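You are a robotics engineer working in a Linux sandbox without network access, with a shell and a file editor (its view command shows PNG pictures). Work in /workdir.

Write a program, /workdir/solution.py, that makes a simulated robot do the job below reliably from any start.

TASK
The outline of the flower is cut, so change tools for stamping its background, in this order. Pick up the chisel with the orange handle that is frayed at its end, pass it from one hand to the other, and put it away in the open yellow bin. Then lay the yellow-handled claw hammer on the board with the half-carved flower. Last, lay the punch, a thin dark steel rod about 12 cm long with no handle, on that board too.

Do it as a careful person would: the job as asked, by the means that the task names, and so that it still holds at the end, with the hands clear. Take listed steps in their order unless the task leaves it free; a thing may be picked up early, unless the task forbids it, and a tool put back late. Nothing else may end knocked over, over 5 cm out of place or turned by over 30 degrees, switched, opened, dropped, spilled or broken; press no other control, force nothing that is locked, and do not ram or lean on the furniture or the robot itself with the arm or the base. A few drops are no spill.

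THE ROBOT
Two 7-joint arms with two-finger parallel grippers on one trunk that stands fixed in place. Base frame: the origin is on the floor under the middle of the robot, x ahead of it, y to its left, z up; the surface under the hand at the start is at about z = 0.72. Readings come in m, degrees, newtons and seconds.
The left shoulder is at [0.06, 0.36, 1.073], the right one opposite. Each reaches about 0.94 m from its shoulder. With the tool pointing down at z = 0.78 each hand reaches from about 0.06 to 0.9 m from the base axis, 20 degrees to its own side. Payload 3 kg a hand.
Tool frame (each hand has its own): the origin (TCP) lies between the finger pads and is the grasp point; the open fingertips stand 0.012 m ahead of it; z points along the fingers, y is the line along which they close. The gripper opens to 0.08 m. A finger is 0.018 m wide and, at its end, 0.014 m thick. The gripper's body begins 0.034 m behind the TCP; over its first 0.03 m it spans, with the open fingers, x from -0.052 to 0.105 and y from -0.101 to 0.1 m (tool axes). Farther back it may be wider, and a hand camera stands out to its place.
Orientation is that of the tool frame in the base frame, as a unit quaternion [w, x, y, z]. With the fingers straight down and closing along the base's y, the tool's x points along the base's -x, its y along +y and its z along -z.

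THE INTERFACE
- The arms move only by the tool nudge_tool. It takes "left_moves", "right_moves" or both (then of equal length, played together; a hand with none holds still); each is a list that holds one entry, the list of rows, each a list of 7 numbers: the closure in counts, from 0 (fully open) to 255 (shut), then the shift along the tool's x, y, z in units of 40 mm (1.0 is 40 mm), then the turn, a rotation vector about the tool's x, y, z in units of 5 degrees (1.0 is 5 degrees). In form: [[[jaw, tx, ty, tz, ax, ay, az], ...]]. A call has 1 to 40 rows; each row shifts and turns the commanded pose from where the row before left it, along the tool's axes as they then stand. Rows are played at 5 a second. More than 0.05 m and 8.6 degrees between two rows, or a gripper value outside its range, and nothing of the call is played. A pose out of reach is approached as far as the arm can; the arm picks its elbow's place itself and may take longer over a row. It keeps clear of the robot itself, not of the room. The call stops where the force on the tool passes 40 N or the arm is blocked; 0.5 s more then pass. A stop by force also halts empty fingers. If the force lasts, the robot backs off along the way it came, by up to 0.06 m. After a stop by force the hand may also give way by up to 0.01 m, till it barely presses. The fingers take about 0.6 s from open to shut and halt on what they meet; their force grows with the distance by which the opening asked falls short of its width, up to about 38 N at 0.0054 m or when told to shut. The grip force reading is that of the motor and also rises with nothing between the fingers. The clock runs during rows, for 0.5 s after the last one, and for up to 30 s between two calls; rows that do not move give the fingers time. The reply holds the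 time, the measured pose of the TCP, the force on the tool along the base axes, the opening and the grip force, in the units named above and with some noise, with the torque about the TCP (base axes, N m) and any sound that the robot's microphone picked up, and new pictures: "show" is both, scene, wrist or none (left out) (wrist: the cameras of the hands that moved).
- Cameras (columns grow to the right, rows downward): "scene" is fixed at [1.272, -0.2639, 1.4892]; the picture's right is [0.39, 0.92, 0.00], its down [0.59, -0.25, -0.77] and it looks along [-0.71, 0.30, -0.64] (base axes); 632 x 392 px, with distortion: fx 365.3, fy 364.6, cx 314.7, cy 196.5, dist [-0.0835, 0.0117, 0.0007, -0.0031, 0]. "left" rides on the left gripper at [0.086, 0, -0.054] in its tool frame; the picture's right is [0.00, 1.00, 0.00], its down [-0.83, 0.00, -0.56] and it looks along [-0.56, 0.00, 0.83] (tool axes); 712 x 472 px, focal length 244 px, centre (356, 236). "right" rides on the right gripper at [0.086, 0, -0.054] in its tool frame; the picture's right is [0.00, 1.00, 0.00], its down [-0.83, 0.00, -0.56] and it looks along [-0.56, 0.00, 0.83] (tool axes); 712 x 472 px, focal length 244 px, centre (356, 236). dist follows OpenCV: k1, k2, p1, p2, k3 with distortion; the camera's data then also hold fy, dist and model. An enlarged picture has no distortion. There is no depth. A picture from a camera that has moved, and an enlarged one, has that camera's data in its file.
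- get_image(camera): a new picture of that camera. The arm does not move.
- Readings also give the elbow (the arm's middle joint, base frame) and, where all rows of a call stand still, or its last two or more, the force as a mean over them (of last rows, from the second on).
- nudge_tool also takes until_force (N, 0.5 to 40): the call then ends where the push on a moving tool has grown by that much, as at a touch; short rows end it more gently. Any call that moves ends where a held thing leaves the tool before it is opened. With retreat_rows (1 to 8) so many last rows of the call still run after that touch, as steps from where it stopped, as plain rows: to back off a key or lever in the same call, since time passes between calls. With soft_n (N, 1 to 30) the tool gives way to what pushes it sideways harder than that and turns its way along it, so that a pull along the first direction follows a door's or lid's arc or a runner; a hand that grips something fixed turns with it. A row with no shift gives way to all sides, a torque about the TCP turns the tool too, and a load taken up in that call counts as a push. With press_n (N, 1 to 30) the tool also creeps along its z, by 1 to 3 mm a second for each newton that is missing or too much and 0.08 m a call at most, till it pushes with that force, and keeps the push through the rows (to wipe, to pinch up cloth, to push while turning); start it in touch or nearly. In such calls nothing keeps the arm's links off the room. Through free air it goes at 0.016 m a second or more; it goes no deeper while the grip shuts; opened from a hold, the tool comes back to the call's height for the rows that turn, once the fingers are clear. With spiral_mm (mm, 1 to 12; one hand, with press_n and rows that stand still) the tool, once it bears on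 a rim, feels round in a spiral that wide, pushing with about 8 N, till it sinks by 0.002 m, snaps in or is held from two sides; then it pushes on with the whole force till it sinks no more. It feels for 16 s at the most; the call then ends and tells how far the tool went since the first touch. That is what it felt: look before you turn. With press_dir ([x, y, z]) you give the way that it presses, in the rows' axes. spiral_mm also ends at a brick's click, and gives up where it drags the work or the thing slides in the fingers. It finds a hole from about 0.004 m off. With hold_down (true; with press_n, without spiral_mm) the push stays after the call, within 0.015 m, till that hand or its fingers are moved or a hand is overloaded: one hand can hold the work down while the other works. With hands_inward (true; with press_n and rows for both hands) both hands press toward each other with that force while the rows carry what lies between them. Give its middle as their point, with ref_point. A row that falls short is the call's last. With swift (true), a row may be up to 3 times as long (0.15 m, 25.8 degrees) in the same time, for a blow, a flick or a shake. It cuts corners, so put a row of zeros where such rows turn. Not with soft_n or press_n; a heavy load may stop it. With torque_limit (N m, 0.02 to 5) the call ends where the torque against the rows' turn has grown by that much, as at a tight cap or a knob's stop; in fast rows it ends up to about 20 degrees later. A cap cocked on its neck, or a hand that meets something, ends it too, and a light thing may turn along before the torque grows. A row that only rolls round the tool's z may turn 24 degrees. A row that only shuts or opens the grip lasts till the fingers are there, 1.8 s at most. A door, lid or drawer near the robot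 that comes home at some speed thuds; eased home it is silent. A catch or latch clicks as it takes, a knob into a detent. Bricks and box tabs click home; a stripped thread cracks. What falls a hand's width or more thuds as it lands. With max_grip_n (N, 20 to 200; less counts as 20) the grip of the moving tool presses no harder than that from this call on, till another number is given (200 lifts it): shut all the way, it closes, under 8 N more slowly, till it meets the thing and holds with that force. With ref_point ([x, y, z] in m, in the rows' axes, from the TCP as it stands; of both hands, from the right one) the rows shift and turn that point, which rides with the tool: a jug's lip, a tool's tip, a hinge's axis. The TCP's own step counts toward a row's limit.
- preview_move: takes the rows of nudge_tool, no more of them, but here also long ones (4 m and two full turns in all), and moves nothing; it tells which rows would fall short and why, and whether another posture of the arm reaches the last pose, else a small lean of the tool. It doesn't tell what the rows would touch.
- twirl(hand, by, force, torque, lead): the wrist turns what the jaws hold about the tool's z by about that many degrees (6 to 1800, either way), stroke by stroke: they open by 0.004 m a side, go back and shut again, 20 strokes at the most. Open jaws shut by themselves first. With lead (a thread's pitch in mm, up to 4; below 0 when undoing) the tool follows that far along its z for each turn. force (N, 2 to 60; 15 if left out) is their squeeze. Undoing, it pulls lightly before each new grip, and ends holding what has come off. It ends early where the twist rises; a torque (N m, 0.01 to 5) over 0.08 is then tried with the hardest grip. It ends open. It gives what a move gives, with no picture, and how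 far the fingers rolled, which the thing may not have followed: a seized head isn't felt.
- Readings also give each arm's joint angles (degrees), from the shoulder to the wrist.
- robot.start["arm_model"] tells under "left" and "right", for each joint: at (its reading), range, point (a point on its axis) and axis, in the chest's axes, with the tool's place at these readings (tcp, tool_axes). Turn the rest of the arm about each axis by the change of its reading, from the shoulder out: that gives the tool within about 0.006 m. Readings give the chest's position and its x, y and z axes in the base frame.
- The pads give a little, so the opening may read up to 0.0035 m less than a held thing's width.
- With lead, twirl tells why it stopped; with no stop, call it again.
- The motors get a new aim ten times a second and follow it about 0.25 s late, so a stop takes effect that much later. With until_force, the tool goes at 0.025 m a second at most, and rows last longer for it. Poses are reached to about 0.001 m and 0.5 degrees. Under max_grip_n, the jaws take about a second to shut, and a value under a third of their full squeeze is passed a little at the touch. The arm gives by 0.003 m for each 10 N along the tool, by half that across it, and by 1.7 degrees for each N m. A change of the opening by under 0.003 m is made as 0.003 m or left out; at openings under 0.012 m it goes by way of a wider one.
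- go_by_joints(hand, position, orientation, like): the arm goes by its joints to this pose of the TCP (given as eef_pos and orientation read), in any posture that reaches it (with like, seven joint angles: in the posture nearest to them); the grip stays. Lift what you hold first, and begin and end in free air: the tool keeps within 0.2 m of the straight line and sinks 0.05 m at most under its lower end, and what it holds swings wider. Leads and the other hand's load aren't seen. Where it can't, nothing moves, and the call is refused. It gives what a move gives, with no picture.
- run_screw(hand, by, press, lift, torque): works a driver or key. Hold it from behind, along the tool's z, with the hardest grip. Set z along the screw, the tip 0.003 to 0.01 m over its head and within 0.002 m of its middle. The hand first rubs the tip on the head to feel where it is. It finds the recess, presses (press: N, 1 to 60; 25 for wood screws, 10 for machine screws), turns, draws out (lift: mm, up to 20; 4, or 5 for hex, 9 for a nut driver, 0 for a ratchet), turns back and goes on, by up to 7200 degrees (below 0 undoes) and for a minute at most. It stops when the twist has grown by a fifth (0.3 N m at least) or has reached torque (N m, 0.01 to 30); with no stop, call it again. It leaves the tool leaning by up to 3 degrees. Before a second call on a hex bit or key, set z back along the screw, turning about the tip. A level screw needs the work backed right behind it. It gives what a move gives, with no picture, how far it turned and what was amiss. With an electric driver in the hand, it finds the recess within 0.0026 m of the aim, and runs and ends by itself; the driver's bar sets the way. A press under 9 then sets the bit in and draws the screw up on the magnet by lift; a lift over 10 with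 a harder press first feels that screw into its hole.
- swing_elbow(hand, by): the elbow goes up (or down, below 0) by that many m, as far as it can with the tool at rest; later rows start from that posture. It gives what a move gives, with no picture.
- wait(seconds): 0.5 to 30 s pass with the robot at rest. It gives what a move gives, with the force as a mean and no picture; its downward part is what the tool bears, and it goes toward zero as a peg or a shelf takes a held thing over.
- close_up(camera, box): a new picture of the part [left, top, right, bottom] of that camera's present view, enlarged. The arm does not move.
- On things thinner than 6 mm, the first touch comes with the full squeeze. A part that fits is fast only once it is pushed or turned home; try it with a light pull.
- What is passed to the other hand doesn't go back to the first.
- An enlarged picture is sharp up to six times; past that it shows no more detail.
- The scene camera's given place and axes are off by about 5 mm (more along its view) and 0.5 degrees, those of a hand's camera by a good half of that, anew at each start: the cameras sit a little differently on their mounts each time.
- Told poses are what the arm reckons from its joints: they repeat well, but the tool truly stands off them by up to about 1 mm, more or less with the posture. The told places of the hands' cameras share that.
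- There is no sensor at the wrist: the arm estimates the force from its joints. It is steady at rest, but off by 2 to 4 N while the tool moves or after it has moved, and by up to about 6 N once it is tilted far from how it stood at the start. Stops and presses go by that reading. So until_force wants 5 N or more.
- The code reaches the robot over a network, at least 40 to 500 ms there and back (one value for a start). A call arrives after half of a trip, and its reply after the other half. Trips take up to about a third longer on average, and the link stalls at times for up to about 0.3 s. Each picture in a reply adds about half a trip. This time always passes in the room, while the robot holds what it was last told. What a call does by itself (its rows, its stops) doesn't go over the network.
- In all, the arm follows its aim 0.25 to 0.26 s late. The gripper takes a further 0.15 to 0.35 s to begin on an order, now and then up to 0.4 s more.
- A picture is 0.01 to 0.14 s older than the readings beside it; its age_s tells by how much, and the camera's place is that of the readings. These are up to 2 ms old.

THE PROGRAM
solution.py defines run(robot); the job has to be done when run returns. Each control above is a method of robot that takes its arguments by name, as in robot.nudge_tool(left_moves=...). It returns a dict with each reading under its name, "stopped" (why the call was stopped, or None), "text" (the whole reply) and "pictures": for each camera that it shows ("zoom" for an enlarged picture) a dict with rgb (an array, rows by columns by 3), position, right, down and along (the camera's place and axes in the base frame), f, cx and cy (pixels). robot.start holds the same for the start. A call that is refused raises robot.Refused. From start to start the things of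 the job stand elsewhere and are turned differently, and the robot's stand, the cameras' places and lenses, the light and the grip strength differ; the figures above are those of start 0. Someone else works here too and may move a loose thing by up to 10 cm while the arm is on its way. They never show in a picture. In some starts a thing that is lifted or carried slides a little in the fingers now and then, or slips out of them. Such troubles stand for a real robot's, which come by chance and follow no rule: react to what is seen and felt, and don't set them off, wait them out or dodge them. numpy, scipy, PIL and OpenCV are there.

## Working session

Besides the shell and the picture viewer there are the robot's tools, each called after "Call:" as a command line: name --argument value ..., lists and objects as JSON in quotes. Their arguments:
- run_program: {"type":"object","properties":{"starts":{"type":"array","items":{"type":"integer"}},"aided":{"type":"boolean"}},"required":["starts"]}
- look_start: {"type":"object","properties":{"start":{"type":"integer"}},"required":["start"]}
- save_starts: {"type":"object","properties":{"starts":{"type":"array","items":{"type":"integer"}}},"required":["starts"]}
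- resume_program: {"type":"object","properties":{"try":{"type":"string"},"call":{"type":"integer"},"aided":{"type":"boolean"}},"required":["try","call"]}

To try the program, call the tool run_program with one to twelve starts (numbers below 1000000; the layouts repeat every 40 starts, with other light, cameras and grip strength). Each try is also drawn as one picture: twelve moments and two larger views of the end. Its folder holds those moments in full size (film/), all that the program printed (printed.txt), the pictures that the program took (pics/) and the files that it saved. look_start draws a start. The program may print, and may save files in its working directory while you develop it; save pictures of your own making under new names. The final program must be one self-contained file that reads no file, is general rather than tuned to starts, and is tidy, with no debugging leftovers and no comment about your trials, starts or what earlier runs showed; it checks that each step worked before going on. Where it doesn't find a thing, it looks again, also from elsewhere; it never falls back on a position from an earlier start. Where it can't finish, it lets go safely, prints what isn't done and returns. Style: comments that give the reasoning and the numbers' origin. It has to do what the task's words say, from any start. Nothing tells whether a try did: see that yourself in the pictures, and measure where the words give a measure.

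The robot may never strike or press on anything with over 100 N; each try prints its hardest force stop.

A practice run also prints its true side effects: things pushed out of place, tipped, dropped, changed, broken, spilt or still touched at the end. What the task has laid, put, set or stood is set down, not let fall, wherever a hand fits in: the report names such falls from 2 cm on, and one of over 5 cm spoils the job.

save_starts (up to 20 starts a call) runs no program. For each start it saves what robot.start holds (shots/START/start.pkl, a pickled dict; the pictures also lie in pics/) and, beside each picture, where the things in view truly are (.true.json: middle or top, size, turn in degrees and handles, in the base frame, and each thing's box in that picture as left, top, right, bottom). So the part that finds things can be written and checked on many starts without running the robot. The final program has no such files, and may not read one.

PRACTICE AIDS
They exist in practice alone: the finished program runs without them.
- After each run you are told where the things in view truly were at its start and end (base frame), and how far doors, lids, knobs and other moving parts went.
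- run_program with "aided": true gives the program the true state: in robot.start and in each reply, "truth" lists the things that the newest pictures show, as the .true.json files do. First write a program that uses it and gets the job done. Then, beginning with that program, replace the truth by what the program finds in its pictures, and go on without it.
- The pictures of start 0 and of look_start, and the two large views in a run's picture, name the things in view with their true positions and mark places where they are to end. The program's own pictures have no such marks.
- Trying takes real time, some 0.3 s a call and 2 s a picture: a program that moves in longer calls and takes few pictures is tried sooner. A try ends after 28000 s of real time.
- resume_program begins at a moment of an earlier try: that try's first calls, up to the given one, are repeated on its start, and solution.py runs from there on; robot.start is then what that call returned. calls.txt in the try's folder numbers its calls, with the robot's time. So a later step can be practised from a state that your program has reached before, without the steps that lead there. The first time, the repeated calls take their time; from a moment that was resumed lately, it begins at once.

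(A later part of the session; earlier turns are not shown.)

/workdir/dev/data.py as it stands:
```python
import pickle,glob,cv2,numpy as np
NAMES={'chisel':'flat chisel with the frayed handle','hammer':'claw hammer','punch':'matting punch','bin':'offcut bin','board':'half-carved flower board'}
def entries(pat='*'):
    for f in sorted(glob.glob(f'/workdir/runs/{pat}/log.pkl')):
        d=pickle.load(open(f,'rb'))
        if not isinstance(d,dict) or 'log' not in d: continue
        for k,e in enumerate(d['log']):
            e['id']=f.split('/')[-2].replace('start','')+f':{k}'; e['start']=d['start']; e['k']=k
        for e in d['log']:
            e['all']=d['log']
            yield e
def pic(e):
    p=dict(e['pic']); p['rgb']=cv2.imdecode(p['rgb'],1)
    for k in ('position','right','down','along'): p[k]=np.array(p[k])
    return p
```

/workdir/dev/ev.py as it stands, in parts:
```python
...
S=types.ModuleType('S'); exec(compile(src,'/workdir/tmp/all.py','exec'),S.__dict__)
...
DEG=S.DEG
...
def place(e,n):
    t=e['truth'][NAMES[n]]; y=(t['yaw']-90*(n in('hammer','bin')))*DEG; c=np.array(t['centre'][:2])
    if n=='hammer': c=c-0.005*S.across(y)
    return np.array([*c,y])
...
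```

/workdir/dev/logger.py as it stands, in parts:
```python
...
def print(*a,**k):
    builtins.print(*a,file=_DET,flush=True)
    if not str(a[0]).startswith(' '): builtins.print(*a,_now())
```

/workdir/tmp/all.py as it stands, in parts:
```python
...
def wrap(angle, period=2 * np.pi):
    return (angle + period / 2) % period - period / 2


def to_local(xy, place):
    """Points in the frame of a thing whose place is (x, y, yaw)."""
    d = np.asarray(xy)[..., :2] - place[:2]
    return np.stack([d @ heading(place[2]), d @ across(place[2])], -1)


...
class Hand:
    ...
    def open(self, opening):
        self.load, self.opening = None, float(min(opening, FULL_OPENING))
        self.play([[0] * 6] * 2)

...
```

```bash
cd /workdir && cat > tmp/t8.py <<'EOF'
import sys; sys.path.insert(0,'/workdir/dev')
from ev import *
import re,os
for d in sorted(glob.glob('/workdir/runs/0[23][1-8]_start*')):
    run=d.split('/')[-1]
    if run[:3] not in('027','028','031','033','034'): continue
    es=list(entries(run))
    if not es: continue
    det=open(d+'/detail.txt').read()
    ks=[e for e in es if e['why'].startswith('put_in_bin')]
    if not ks: continue
    e=ks[-1]; h=next(h for h in e['hands'] if h['load']); b=place(e,'bin')
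    nx=es[min(e['k']+2,len(es)-1)]; c=place(nx,'chisel')
    m=re.findall(r"z (0\.8\d+) F \[[^\]]*\] \{'force': 12, 'creep': 0.006",det)
    print(run[4:],'hand in bin frame',np.round(S.to_local(h['pose'],b)*1000),'yaw %4.0f'%(S.wrap(h['pose'][3]-b[2])/DEG),'final',np.round(S.to_local(c,b)*1000),'%4.0f'%(S.wrap(c[2]-b[2])/DEG),m[-1:],'w',h['width'],'FALL' if run[-3:] in('244','256','262','268') else '')
EOF
python3 tmp/t8.py | sort -k9 | cut -c1-140; sed -n '14,200p' runs/034_start267/detail.txt | grep -v "tool_fits chisel.*s0.[123]. f[^|]*|" | cut -c1-190 | head -40
```

```text
start258 hand in bin frame [-74. -16.] yaw   15 final [ 12. -13.]   23 ['0.8133'] w 0.0032 
start257 hand in bin frame [-67. -16.] yaw   15 final [ 2. 12.]   12 ['0.8130'] w 0.0122 
start265 hand in bin frame [-70. -20.] yaw   15 final [ 2. 18.]   10 ['0.8140'] w 0.0034 
start244 hand in bin frame [56. 22.] yaw   16 final [  7. -14.]   21 ['0.8157'] w 0.0035 FALL
start233 hand in bin frame [-67. -20.] yaw   16 final [ 4. 14.]   11 ['0.8130'] w 0.0032 
start256 hand in bin frame [-68. -25.] yaw   16 final [ 5. 17.]   12 ['0.8133'] w 0.0034 FALL
start235 hand in bin frame [-65. -12.] yaw   16 final [ 5. 22.]   12 ['0.8141'] w 0.0034 
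start218 hand in bin frame [-72. -17.] yaw   16 final [-1. 19.]   13 ['0.8141'] w 0.0032 
start250 hand in bin frame [-64. -18.] yaw   16 final [-2. 15.]   13 ['0.8139'] w 0.0036 
start269 hand in bin frame [-70. -25.] yaw   19 final [-3. 16.]   13 ['0.8145'] w 0.0032 
start263 hand in bin frame [-67.  18.] yaw  -17 final [ 9. 20.]  -18 ['0.8140'] w 0.0033 
start225 hand in bin frame [-71.  23.] yaw  164 final [-8.  7.]  160 ['0.8130'] w 0.0114 
start248 hand in bin frame [61. 24.] yaw -159 final [ -5. -11.] -163 ['0.8142'] w 0.0035 
start240 hand in bin frame [62. 26.] yaw -159 final [ -9. -17.] -163 ['0.8145'] w 0.0036 
start255 hand in bin frame [66. 20.] yaw -163 final [ -1. -21.] -164 ['0.8145'] w 0.0036 
start224 hand in bin frame [61. 15.] yaw -163 final [ -2. -23.] -166 ['0.8135'] w 0.0033 
start215 hand in bin frame [56. 23.] yaw -163 final [ -5. -14.] -168 ['0.8138'] w 0.0035 
start261 hand in bin frame [62. 21.] yaw -163 final [-10.   1.] -164 ['0.8137'] w 0.0032 
start210 hand in bin frame [62. 18.] yaw -164 final [ -0. -18.] -163 ['0.8137'] w 0.0035 
start220 hand in bin frame [65. 15.] yaw -164 final [ -0. -22.] -164 ['0.8133'] w 0.0033 
start234 hand in bin frame [62. 14.] yaw -164 final [ -1. -18.] -167 ['0.8135'] w 0.0034 
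start246 hand in bin frame [64. 21.] yaw -164 final [ -2. -15.] -164 ['0.8138'] w 0.0034 
start223 hand in bin frame [58. 17.] yaw -164 final [ -3. -16.] -165 ['0.8137'] w 0.0034 
start217 hand in bin frame [67. 14.] yaw -164 final [ -3. -22.] -169 ['0.8146'] w 0.0034 
start231 hand in bin frame [65. 19.] yaw -164 final [ -4. -18.] -166 ['0.8133'] w 0.0033 
start251 hand in bin frame [59. 23.] yaw -164 final [ -5. -14.] -168 ['0.8140'] w 0.0034 
start226 hand in bin frame [63. 25.] yaw -164 final [-12.  13.] -158 ['0.8133'] w 0.0031 
start249 hand in bin frame [63. 14.] yaw -164 final [-13.  10.] -155 ['0.8143'] w 0.0034 
start238 hand in bin frame [64. 15.] yaw -164 final [-13.  12.] -157 ['0.8134'] w 0.0034 
start259 hand in bin frame [-68. -17.] yaw -164 final [-6. -6.] -164 ['0.8138'] w 0.0112 
start267 hand in bin frame [66. 17.] yaw -164 final [53. 13.]  -88 [] w 0.0035 
start214 hand in bin frame [63. 18.] yaw -165 final [ -0. -16.] -166 ['0.8138'] w 0.0032 
start242 hand in bin frame [62. 16.] yaw -165 final [ -1. -16.] -164 ['0.8139'] w 0.0033 
start219 hand in bin frame [64. 16.] yaw -165 final [ -1. -18.] -169 ['0.8135'] w 0.0033 
start227 hand in bin frame [67. 21.] yaw -165 final [-11.  16.] -159 ['0.8144'] w 0.0034 
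start266 hand in bin frame [65. 16.] yaw -165 final [-13.  11.] -156 ['0.8137'] w 0.0033 
start222 hand in bin frame [57. 27.] yaw -167 final [ -3. -12.] -167 ['0.8141'] w 0.0034 
start262 hand in bin frame [59. 18.] yaw -168 final [ -3. -15.] -167 ['0.8137'] w 0.003 FALL
start232 hand in bin frame [ 57. -19.] yaw  -19 final [  0. -16.]  -11 ['0.8139'] w 0.0037 
start216 hand in bin frame [ 61. -30.] yaw  163 final [-11. -13.]  158 ['0.8137'] w 0.0032 
start254 hand in bin frame [ 67. -21.] yaw  163 final [-13. -12.]  157 ['0.8147'] w 0.0034 
start230 hand in bin frame [ 58. -14.] yaw  164 final [ 61. -12.]  -98 [] w 0.0029 
start241 hand in bin frame [ 60. -17.] yaw  164 final [-1. 19.]  164 ['0.8144'] w 0.0033 
start221 hand in bin frame [ 68. -16.] yaw  164 final [-11. -11.]  159 ['0.8135'] w 0.0032 
start212 hand in bin frame [ 65. -14.] yaw  164 final [-11. -15.]  159 ['0.8139'] w 0.0032 
start252 hand in bin frame [ 61. -15.] yaw  164 final [-12. -13.]  158 ['0.8138'] w 0.0029 
start228 hand in bin frame [ 64. -21.] yaw  164 final [-13. -11.]  156 ['0.8139'] w 0.0035 
start211 hand in bin frame [ 61. -14.] yaw  164 final [-14.  -9.]  156 ['0.8141'] w 0.0034 
start236 hand in bin frame [ 66. -14.] yaw  164 final [-15.  -8.]  155 ['0.8138'] w 0.0032 
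start243 hand in bin frame [ 66. -20.] yaw  164 final [-2. 18.]  166 ['0.8132'] w 0.003 
start264 hand in bin frame [ 59. -18.] yaw  164 final [-3. 18.]  167 ['0.8131'] w 0.0118 
start245 hand in bin frame [ 60. -22.] yaw  164 final [-5. 13.]  167 ['0.8136'] w 0.0032 
start237 hand in bin frame [ 66. -15.] yaw  165 final [-1. 16.]  164 ['0.8142'] w 0.0031 
start260 hand in bin frame [ 65. -22.] yaw  165 final [-10. -17.]  160 ['0.8139'] w 0.0033 
start268 hand in bin frame [ 68. -20.] yaw  165 final [-11. -13.]  157 ['0.8139'] w 0.0034 FALL
start253 hand in bin frame [ 61. -18.] yaw  165 final [-3. 16.]  167 ['0.8134'] w 0.0031 
start229 hand in bin frame [ 60. -18.] yaw  166 final [-12. -10.]  158 ['0.8139'] w 0.0034 
  shut left 0.0046 t=80 pic 9
   inhand left chisel off [ 0.001  0.001 -0.001] tilt 91 exp 90 w 0.0035 t=89
  follow_box bin [0.665 0.246 3.017] err [-8.  -4.3 -0.1] t=89 pic 10
Once more: the chisel slipped out of the fingers.
   MOVED flat chisel with the frayed handle [0.588, 0.235, 0.977] -103.0 -> [0.603, 0.237, 0.83] 85.0 90
  follow_box bin [0.66  0.25  3.026] err [-1.8 -8.   0.4] t=118 pic 14
  hover left [0.598 0.212 0.908] yaw -100 pitch 5 cost 2.4 st 0.078 depth 0.0030 open 0.034 t=134 pic 14
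  confirm chisel NO s0.31 shown 1.00 d [-7.2  1.8] -3.2 err [ -1.7  -1.4 172. ] t=134 pic 15
Once more: the chisel is no longer where it was.
  tool_fits chisel [0.609 0.25  0.831] dip -89 s0.52 f0.72 | [0.835 0.403 0.734] dip 3 s0.33 f0.16 err [ 13.7  -5.1 169.7] true z 0.83 t=162 pic 21
  follow_box bin [0.658 0.241 3.021] err [-0.7  0.9  0.1] t=162 pic 21
  hover left [0.609 0.249 0.912] yaw -105 pitch -8 cost 2.5 st 0.078 depth 0.0030 open 0.034 t=172 pic 21
  confirm chisel OK s0.59 shown 1.00 d [ 5.1 -0.6] 0.1 err [  8.8  -3.6 169.9] t=172 pic 22
  confirm chisel OK s0.60 shown 1.00 d [ 3.6 -0.8] 4.8 err [ 10.5  -3.6 174.1] t=174 pic 23
  feel left False dz 0.0000 z 0.9120 F [-0.3  1.   1. ] {'creep': 0.005} t=178 pic 23
  shut left 0.0 t=180 pic 23
Once more: the fingers missed the chisel.
  tool_fits chisel [0.612 0.249 0.831] dip -90 s0.57 f0.74 | [0.84  0.403 0.734] dip 3 s0.31 f0.16 err [ 13.2  -5.1 156.5] true z 0.83 t=208 pic 29
  follow_box bin [0.654 0.241 3.024] err [2.9 1.4 0.3] t=208 pic 29
  hover left [0.612 0.249 0.912] yaw -121 pitch -8 cost 2.4 st 0.078 depth 0.0030 open 0.034 t=223 pic 29
  confirm chisel OK s0.62 shown 1.00 d [6.  1.8] 4.6 err [  7.   -4.3 161.1] t=223 pic 30
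  confirm chisel OK s0.60 shown 1.00 d [2.6 1.5] 3.0 err [ 10.3  -5.4 159.4] t=225 pic 31
  feel left False dz -0.0005 z 0.9115 F [0.8 0.  1.3] {'creep': 0.005} t=230 pic 31
  shut left 0.0 t=231 pic 31
Once more: the fingers missed the chisel.
  tool_fits chisel [0.605 0.234 0.83 ] dip -81 s0.50 f0.56 | [0.935 0.348 0.734] dip 3 s0.32 fnan err [ -2.6  -0.8 159.9] true z 0.83 t=260 pic 37
  tool_fits chisel [0.605 0.238 0.829] dip -79 s0.47 f0.54 | [0.838 0.4   0.734] dip 3 s0.34 fnan err [ 1.2  0.  87. ] true z 0.83 t=298 pic 43
  tool_fits chisel [0.608 0.23  0.815] dip -58 s0.40 f0.61 | [0.614 0.207 0.83 ] dip -83 s0.27 f-0.09 err [-6.3 -3.4 19. ] true z 0.83 t=362 pic 53
  tool_fits hammer [0.902 0.037 0.734] dip 0 s0.67 f0.88 | [0.901 0.037 0.734] dip 0 s0.67 f0.87 err [ 3.7  0.2 -0.3] true z 0.734 t=474 pic 71
  hover right [0.814 0.019 0.737] yaw 192 pitch 24 cost 1.7 st -0.088 depth 0.0030 open 0.051 t=491 pic 71
  confirm hammer OK s0.74 shown 0.71 d [-2.6  2.5] -0.2 err [ 1.1  2.7 -0.5] t=491 pic 72
  confirm hammer OK s0.72 shown 0.56 d [ 1.1 -0.2] 0.6 err [2.2 2.5 0.1] t=493 pic 73
  feel right False dz 0.0005 z 0.7372 F [ 1.   2.6 -0.3] {'creep': 0.005} t=497 pic 73
  shut right 0.0276 t=499 pic 73
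   inhand right hammer off [-0.001 -0.006  0.   ] tilt 0 exp 0 w 0.0276 t=506
  follow_box board [ 0.598 -0.253  1.546] err [-2.6  1.6 -0.4] t=506 pic 74
  follow_box board [ 0.598 -0.253  1.546] err [-2.6  1.6 -0.4] t=506 pic 74
  feel right True dz 0.0356 z 0.7553 F [ 0.1  0.4 -7.9] {'force': 12, 'creep': 0.049} t=514 pic 74
   MOVED claw hammer [0.604, -0.236, 0.836] -1.0 -> [0.604, -0.236, 0.752] -1.0 1
  follow_box board [ 0.597 -0.254  1.546] err [-2.5  0.8 -0.4] t=520 pic 75
```

```bash
cd /workdir; ls; wc -l src/*; cat dev/build.sh; cat src/00_head.py src/10_geometry.py
```

```text
__pycache__
dev
pics
runs
shots
solution.py
src
start0
tmp
   57 src/00_head.py
  180 src/10_geometry.py
  150 src/20_tools.py
  441 src/30_eyes.py
  133 src/40_hand.py
  420 src/50_plan.py
  490 src/60_job.py
 1871 total
#!/bin/bash
cd /workdir
case "$1" in
 stub) cat src/00* src/10* src/20* dev/stub.py src/40* src/50* src/60* > solution.py;;
 log) cat src/[0-6]*.py dev/logger.py > solution.py;;
 *) cat src/[0-6]*.py > solution.py;;
esac
python3 -m py_compile solution.py && wc -l solution.py
"""Change tools for stamping the flower's background.

1. One hand lifts the frayed chisel by its handle, the other takes it by the
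   blade and sets it into the yellow bin.
2. The claw hammer is laid on the flower board.
3. The punch is laid beside it.

Everything is found with the hand cameras by fitting the things' shapes to the
pictures. Grips and routes are chosen with a model of the arms, so that they
are in reach and clear of the bin. Each step ends with a look at its result,
and is repeated from a new look if a thing was moved or has slipped.
Lengths are in m and angles in radians.
"""
from collections import defaultdict, namedtuple

import cv2
import numpy as np
from scipy.spatial.transform import Rotation

DEG = np.pi / 180

TABLE = 0.72            # height of the bench top, as the task gives it
REACH = 0.94            # from a shoulder, likewise
JOINT_MARGIN = 4 * DEG  # kept from the ends of the joints' ranges

# The gripper, from the robot's description.
FULL_OPENING = 0.08
TIP = 0.012             # the fingertips stand this far ahead of the TCP
PAD = 0.003             # the middle of the 0.018 m pads, ahead of the TCP
PALM = 0.034            # the body begins this far behind the TCP
CAMERA = (0.086, 0, -0.054)

# The bin and the board, as measured on them.
BIN_LENGTH, BIN_WIDTH = 0.235, 0.15
BIN_WALL = 0.004
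BIN_FLOOR, BIN_FRONT, BIN_RIM = TABLE + 0.004, TABLE + 0.065, TABLE + 0.125
BOARD_LENGTH, BOARD_WIDTH = 0.366, 0.176
BOARD_TOP = TABLE + 0.018

# The tallest loose thing that is passed over is the hammer on the board
# (0.047 m); at this height a carried tool clears it by 0.02 m.
CARRY = TABLE + 0.085
HOVER = 0.09            # the last look is taken this far above a grip or a place


class Setback(Exception):
    """A step did not work out; it is begun again from a new look."""


class Slip(Setback):
    """A tool has left the fingers, above one of these spots."""

    def __init__(self, tool, spots):
        super().__init__(f"the {tool.name} slipped out of the fingers")
        self.tool, self.spots = tool, spots


# ---------------------------------------------------------------------------
# Poses and the arm's model
# ---------------------------------------------------------------------------
# Every pose of a hand is five numbers: x, y, z of the TCP, yaw and pitch. The
# closing axis always stays level. Yaw is the heading of the tool's -x, the
# side away from the camera; it is not wrapped, so that it also tells how far
# the wrist is wound. Pitch leans the fingertips toward the camera's side.

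def tool_axes(poses):
    poses = np.asarray(poses, float)
    c, s = np.cos(poses[..., 3]), np.sin(poses[..., 3])
    cp, sp = np.cos(poses[..., 4]), np.sin(poses[..., 4])
    x = np.stack([-c * cp, -s * cp, sp], -1)
    y = np.stack([-s, c, 0 * c], -1)
    z = np.stack([-c * sp, -s * sp, -cp], -1)
    return np.stack([x, y, z], -1)


def heading(yaw):
    return np.stack([np.cos(yaw), np.sin(yaw)], -1)


def across(yaw):
    return heading(yaw + np.pi / 2)


def wrap(angle, period=2 * np.pi):
    return (angle + period / 2) % period - period / 2


def to_local(xy, place):
    """Points in the frame of a thing whose place is (x, y, yaw)."""
    d = np.asarray(xy)[..., :2] - place[:2]
    return np.stack([d @ heading(place[2]), d @ across(place[2])], -1)


def to_world(uv, place):
    uv = np.asarray(uv)
    return place[:2] + uv[..., :1] * heading(place[2]) + uv[..., 1:2] * across(place[2])


def grid(*axes):
    return np.stack(np.meshgrid(*axes, indexing="ij"), -1).reshape(-1, len(axes))


def unit(v):
    return v / np.linalg.norm(v, axis=-1, keepdims=True)


def hand_spheres():
    """The gripper's body as spheres (x, y, z, radius) in the tool frame.

    The body is 0.044 m thick and 0.206 m wide; the block on its back and the
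    camera on its stalk make up the span from x = -0.052 to 0.105 m.
    """
    body = grid([-0.012, 0.012], np.linspace(-0.093, 0.093, 11), [-0.044, -0.07, -0.1], [0.01])
    block = grid([-0.044], [-0.01, 0.01], [-0.052, -0.077], [0.009])
    camera = [[0.093, 0, -0.062, 0.026], [0.055, 0, -0.085, 0.012]]
    handles = grid([0], [-0.075, 0.075], [-0.125], [0.025])
    return np.vstack([body, block, camera, handles])


def hand_points(poses, x, y, z):
    """Points given in the tool frame, at each of poses."""
    local = np.stack(np.broadcast_arrays(x, y, z), -1)
    return poses[..., None, :3] + local @ np.swapaxes(tool_axes(poses), -1, -2)


def finger_points(poses, opening):
    """The middles of both fingertips and both knuckles, at each of poses."""
    half = np.broadcast_to(opening, poses.shape[:-1])[..., None] / 2
    y = (half + [0.007, 0.007, 0.017, 0.017]) * [-1, 1, -1, 1]
    return hand_points(poses, 0, y, [PAD, PAD, -0.022, -0.022])


def low_corners(poses):
    """Points along the lower edges of the gripper's body, at each of poses."""
    local = np.vstack([grid([-0.014, 0.014], np.linspace(-0.09, 0.09, 9), [-0.042]),
                       [[-0.044, 0, -0.052], [0.093, 0, -0.046]]])
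    return hand_points(poses, *local.T)


class Arm:
    """Kinematics from robot.start["arm_model"], for many postures at once."""

    def __init__(self, start, hand):
        model = start["arm_model"][hand]
        chest, origin = np.array(start["chest axes"]), np.array(start["chest position"])
        self.side = 1 if hand == "left" else -1
        self.rest = np.radians(model["at"])
        self.limits = np.radians(model["range"])
        self.points = origin + np.array(model["point"]) @ chest
        self.axes = unit(np.array(model["axis"]) @ chest)
        self.tcp = origin + np.array(model["tcp"]) @ chest
        self.tool = (np.array(model["tool_axes"]) @ chest).T
        self.shoulder = self.points[0]
        self.cross = np.cross(np.eye(3), self.axes[:, None])
        self.link_of, self.spheres = self.link_spheres()
        self.outline = self.spheres[:, 3] > 0.02

    def link_spheres(self):
        """Elbow, forearm and wrist as spheres; the forearm's fork bulges inward."""
        elbow, wrist, down = self.points[3], self.points[4], self.tool[:, 2]
        ahead, inward = -self.side * self.axes[4], -self.side * self.axes[5]
        knuckle = self.tcp + down * ((wrist - self.tcp) @ down)
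        rows = [(3, elbow + 0.05 * k * self.axes[3], 0.062) for k in (-1, 1)]
        rows += [(4, wrist - a * ahead + b * inward, r) for a, b, r in (
            (0.29, 0, 0.06), (0.22, 0, 0.06), (0.17, 0.04, 0.05), (0.12, 0.075, 0.042),
            (0.06, 0.085, 0.045), (0, 0.085, 0.052), (0, 0.045, 0.052), (0, 0, 0.05))]
        rows += [(5, knuckle + d * down, 0.05) for d in (-0.03, 0.01, 0.05)]
        rows += [(5, (knuckle + wrist) / 2, 0.05), (6, knuckle + 0.075 * down, 0.046)]
        rows += [(6, self.tcp + self.tool @ s[:3], s[3]) for s in hand_spheres()]
        return (np.array([r[0] for r in rows]), np.array([[*r[1], r[2]] for r in rows]))

    def links(self, q):
        """Turn and shift of each link from where it was at the start."""
        turn, shift = np.tile(np.eye(3), (len(q), 1, 1)), np.zeros((len(q), 3))
        turns, shifts = [], []
        for j, k in enumerate(self.cross):
            a = (q[:, j] - self.rest[j])[:, None, None]
            step = np.eye(3) + np.sin(a) * k + (1 - np.cos(a)) * (k @ k)
            pivot = shift + turn @ self.points[j]
            turn = turn @ step
            shift = pivot - turn @ self.points[j]
            turns.append(turn)
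            shifts.append(shift)
        return np.stack(turns, 1), np.stack(shifts, 1)

    def solve(self, poses, q, steps):
        """Damped least squares from postures q, as the arm itself follows rows.

        Returns the postures and whether each one reaches its pose.
        """
        want, q = tool_axes(poses), q.copy()
        low, high = (self.limits + [JOINT_MARGIN, -JOINT_MARGIN]).T
        for step in range(steps + 1):
            turn, shift = self.links(q)
            tcp = shift[:, 6] + turn[:, 6] @ self.tcp
            have = turn[:, 6] @ self.tool
            twist = 0.5 * np.cross(have, want, axis=1).sum(2)
            # A radian counts as 0.2 m, the distance from the wrist to the TCP.
            error = np.hstack([poses[:, :3] - tcp, 0.2 * twist])
            size = np.linalg.norm(error, axis=1)
            if step == steps or (size < 1e-4).all():
                break
            axes = np.einsum("njab,jb->nja", turn, self.axes)
            pivots = shift + np.einsum("njab,jb->nja", turn, self.points)
            jac = np.concatenate([np.cross(axes, tcp[:, None] - pivots), 0.2 * axes], 2)
            gram = jac.transpose(0, 2, 1) @ jac + (1e-5 + 0.02 * size)[:, None, None] * np.eye(6)
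            q = np.clip(q + (jac @ np.linalg.solve(gram, error[..., None]))[..., 0], low, high)
        upright = (have * want).sum((1, 2)) > 2
        return q, (size < 0.0007) & upright

    def postures(self, poses):
        """Elbow-up postures for poses, and whether they reach them."""
        d = poses[:, :2] - self.shoulder[:2]
        bearing = np.arctan2(d[:, 1], d[:, 0])
        far = np.clip((np.linalg.norm(d, axis=1) - 0.4) / 0.45, 0, 1)
        q = np.zeros((len(poses), 7))
        q[:, 0] = -self.side * bearing
        q[:, 1], q[:, 3], q[:, 5] = 0.2 + far, 2.5 - 1.4 * far, 0.6
        q[:, 6] = self.side * (poses[:, 3] - bearing)
        wound = (q[:, 6] < self.limits[6, 0] - 0.5) | (q[:, 6] > self.limits[6, 1] + 0.5)
        q, reached = self.solve(poses, q, 25)
        return q, reached & ~wound

    def body(self, q):
        """Centres of the spheres at postures q."""
        turn, shift = self.links(q)
        return shift[:, self.link_of] + np.einsum(
            "nsab,sb->nsa", turn[:, self.link_of], self.spheres[:, :3])


def gap_to_bin(points, place):
    """Distance of points from the bin, taken as a solid box."""
    out = np.abs(to_local(points, place)) - [BIN_LENGTH / 2, BIN_WIDTH / 2]
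    out = np.concatenate([out, points[..., 2:] - BIN_RIM], -1)
    return np.linalg.norm(np.maximum(out, 0), axis=-1) + np.minimum(out.max(-1), 0)
```

```bash
cd /workdir; cat src/20_tools.py
```

```text
# ---------------------------------------------------------------------------
# The three tools
# ---------------------------------------------------------------------------
# A tool's pose is five numbers as well: its middle, the heading of its axis,
# and how far that axis dips. A station is a distance along the axis from the
# middle. A hold tells how a tool sits in a hand: the station between the
# pads, how far ahead of the TCP that is, and the tool's dip at zero pitch
# (near pi if the axis points to the camera's side).

Hold = namedtuple("Hold", "station depth dip")


class Rod:
    """A rod with round ends: station and offset of both, their radii, its colour."""

    def __init__(self, start, end, radii, colour=None):
        self.start, self.end, self.radii, self.colour = start, end, radii, colour
        self.count = int(np.linalg.norm(np.subtract(end, start)) / 0.012) + 2


class Tool:
    """A tool as rods; the first is the one by which it is sought.

    It lies with its axis at height and dip, and balances at the station balance.
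    """

    def __init__(self, name, rods, height, dip, balance, heavy_ends):
        self.name, self.rods, self.height, self.dip = name, rods, height, dip
        self.balance, self.heavy_ends = balance, heavy_ends
        self.spheres = np.vstack([np.linspace((*rod.start, rod.radii[0]), (*rod.end, rod.radii[1]),
                                              rod.count) for rod in rods])

    def lying(self, places, support):
        """Poses of the tool at rest at places (x, y, yaw)."""
        x, y, yaw = np.moveaxis(np.asarray(places), -1, 0)
        return np.stack(np.broadcast_arrays(x, y, support + self.height, yaw, self.dip), -1)

    def grounded(self, poses, support):
        """The poses, raised or lowered till the tool just touches what is under it."""
        points = points_on(poses, self.spheres)
        sunk = (support(points) + self.spheres[:, 2] - points[..., 2]).max(-1)
        return at_height(poses, poses[..., 2] + sunk)

    def heavy_end(self, hold):
        """From the pads to the end that sinks if the tool swings round in them."""
        return max((end - hold.station for end in self.heavy_ends), key=abs)

    def hang(self, hold):
        """How far under the TCP that end then is."""
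        return hold.depth + abs(self.heavy_end(hold))

    def width_at(self, station):
        on_axis = self.spheres[self.spheres[:, 1] == 0]
        return 2 * on_axis[np.abs(on_axis[:, 0] - station).argmin(), 2]


# Shapes as measured on the tools. The chisel rests on its handle, with the
# blade dipping a little. The hammer may lie on either cheek, so its claw is
# given to both sides. The punch is square and cannot roll.
CHISEL = Tool("chisel", [Rod((-0.08, 0), (-0.007, 0), (0.0152, 0.0125), "orange"),
                         Rod((-0.1, -0.008), (-0.1, 0.008), (0.007, 0.007), "fibre"),
                         Rod((0.012, 0), (0.1, 0), (0.005, 0.005), "blade")],
              height=0.0138, dip=3.2 * DEG, balance=-0.04, heavy_ends=[-0.1055])
HAMMER = Tool("hammer", [Rod((-0.093, 0), (0.036, 0), (0.0135, 0.0135), "yellow"),
                         Rod((0.064, 0), (0.139, 0), (0.016, 0.016), "steel"),
                         Rod((-0.139, -0.045), (-0.139, 0.045), (0.013, 0.013), "steel"),
                         Rod((-0.13, 0.055), (-0.105, 0.062), (0.01, 0.01)),
                         Rod((-0.13, -0.055), (-0.105, -0.062), (0.01, 0.01))],
              height=0.014, dip=0.0, balance=-0.08, heavy_ends=[-0.1535])
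PUNCH = Tool("punch", [Rod((-0.054, 0), (0.055, 0), (0.0055, 0.004), "steel")],
             height=0.005, dip=0.0, balance=0.0, heavy_ends=[-0.059, 0.059])


def axis_of(poses):
    return -tool_axes(poses)[..., 0]


def points_on(poses, local):
    """Points (station, offset) of a tool at each of poses."""
    axes = tool_axes(poses)[..., None, :, :]
    return poses[..., None, :3] - local[:, :1] * axes[..., 0] + local[:, 1:2] * axes[..., 1]


def held_pose(hand_poses, hold):
    """Where a tool is that a hand holds."""
    station, depth, dip = (h[..., None] for h in np.broadcast_arrays(*hold))
    poses = np.concatenate([hand_poses[..., :3] + depth * tool_axes(hand_poses)[..., 2],
                            hand_poses[..., 3:] + dip * [0, 1]], -1)
    poses[..., :3] -= station * axis_of(poses)
    return poses


def holding_pose(poses, hold):
    """Where a hand must be for the tool that it holds to be at poses."""
    hand = np.array(poses, float)
    hand[..., :3] += hold.station * axis_of(hand)
    if np.cos(hold.dip) < 0:
        hand[..., 3] += np.pi
        hand[..., 4] = np.pi - hand[..., 4]
    hand[..., 4] = wrap(hand[..., 4] - hold.dip)
    hand[..., :3] -= hold.depth * tool_axes(hand)[..., 2]
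    return hand


def windings(poses):
    """The poses with the wrist wound either way, and the row each one came from."""
    both = np.repeat(poses, 2, 0)
    both[:, 3] = both[:, 3] % (2 * np.pi) - np.tile([0, 2 * np.pi], len(poses))
    return both, np.repeat(np.arange(len(poses)), 2)


def raised(poses, by):
    return poses + np.array([0, 0, by, 0, 0])


def shifted(poses, xy):
    return poses + np.asarray(xy) @ np.eye(2, 5)


def at_height(poses, z):
    poses = np.array(poses)
    poses[..., 2] = z
    return poses


def moved_along(poses, old, new):
    """Poses that keep their relation to a thing whose place changes from old to new."""
    poses = np.array(poses)
    poses[..., :2] = to_world(to_local(poses, old), new)
    poses[..., 3] += wrap(new[2] - old[2])
    return poses


def about_same(old, new):
    """Whether two places differ by no more than two looks at one thing may."""
    return np.linalg.norm(new[:2] - old[:2]) < 0.015 and abs(wrap(new[2] - old[2])) < 7 * DEG


def place_of(pose):
    """x, y and heading of a tool; past the upright, its axis points backward."""
    return np.array([*pose[:2], pose[3] + np.pi * (np.cos(pose[4]) < 0)])


def board_margin(tool, poses, board):
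    """How far the tool's outline stays within the board's edges."""
    inside = [BOARD_LENGTH / 2, BOARD_WIDTH / 2] - np.abs(
        to_local(points_on(poses, tool.spheres), board))
    return (inside.min(-1) - tool.spheres[:, 2]).min(-1)
```

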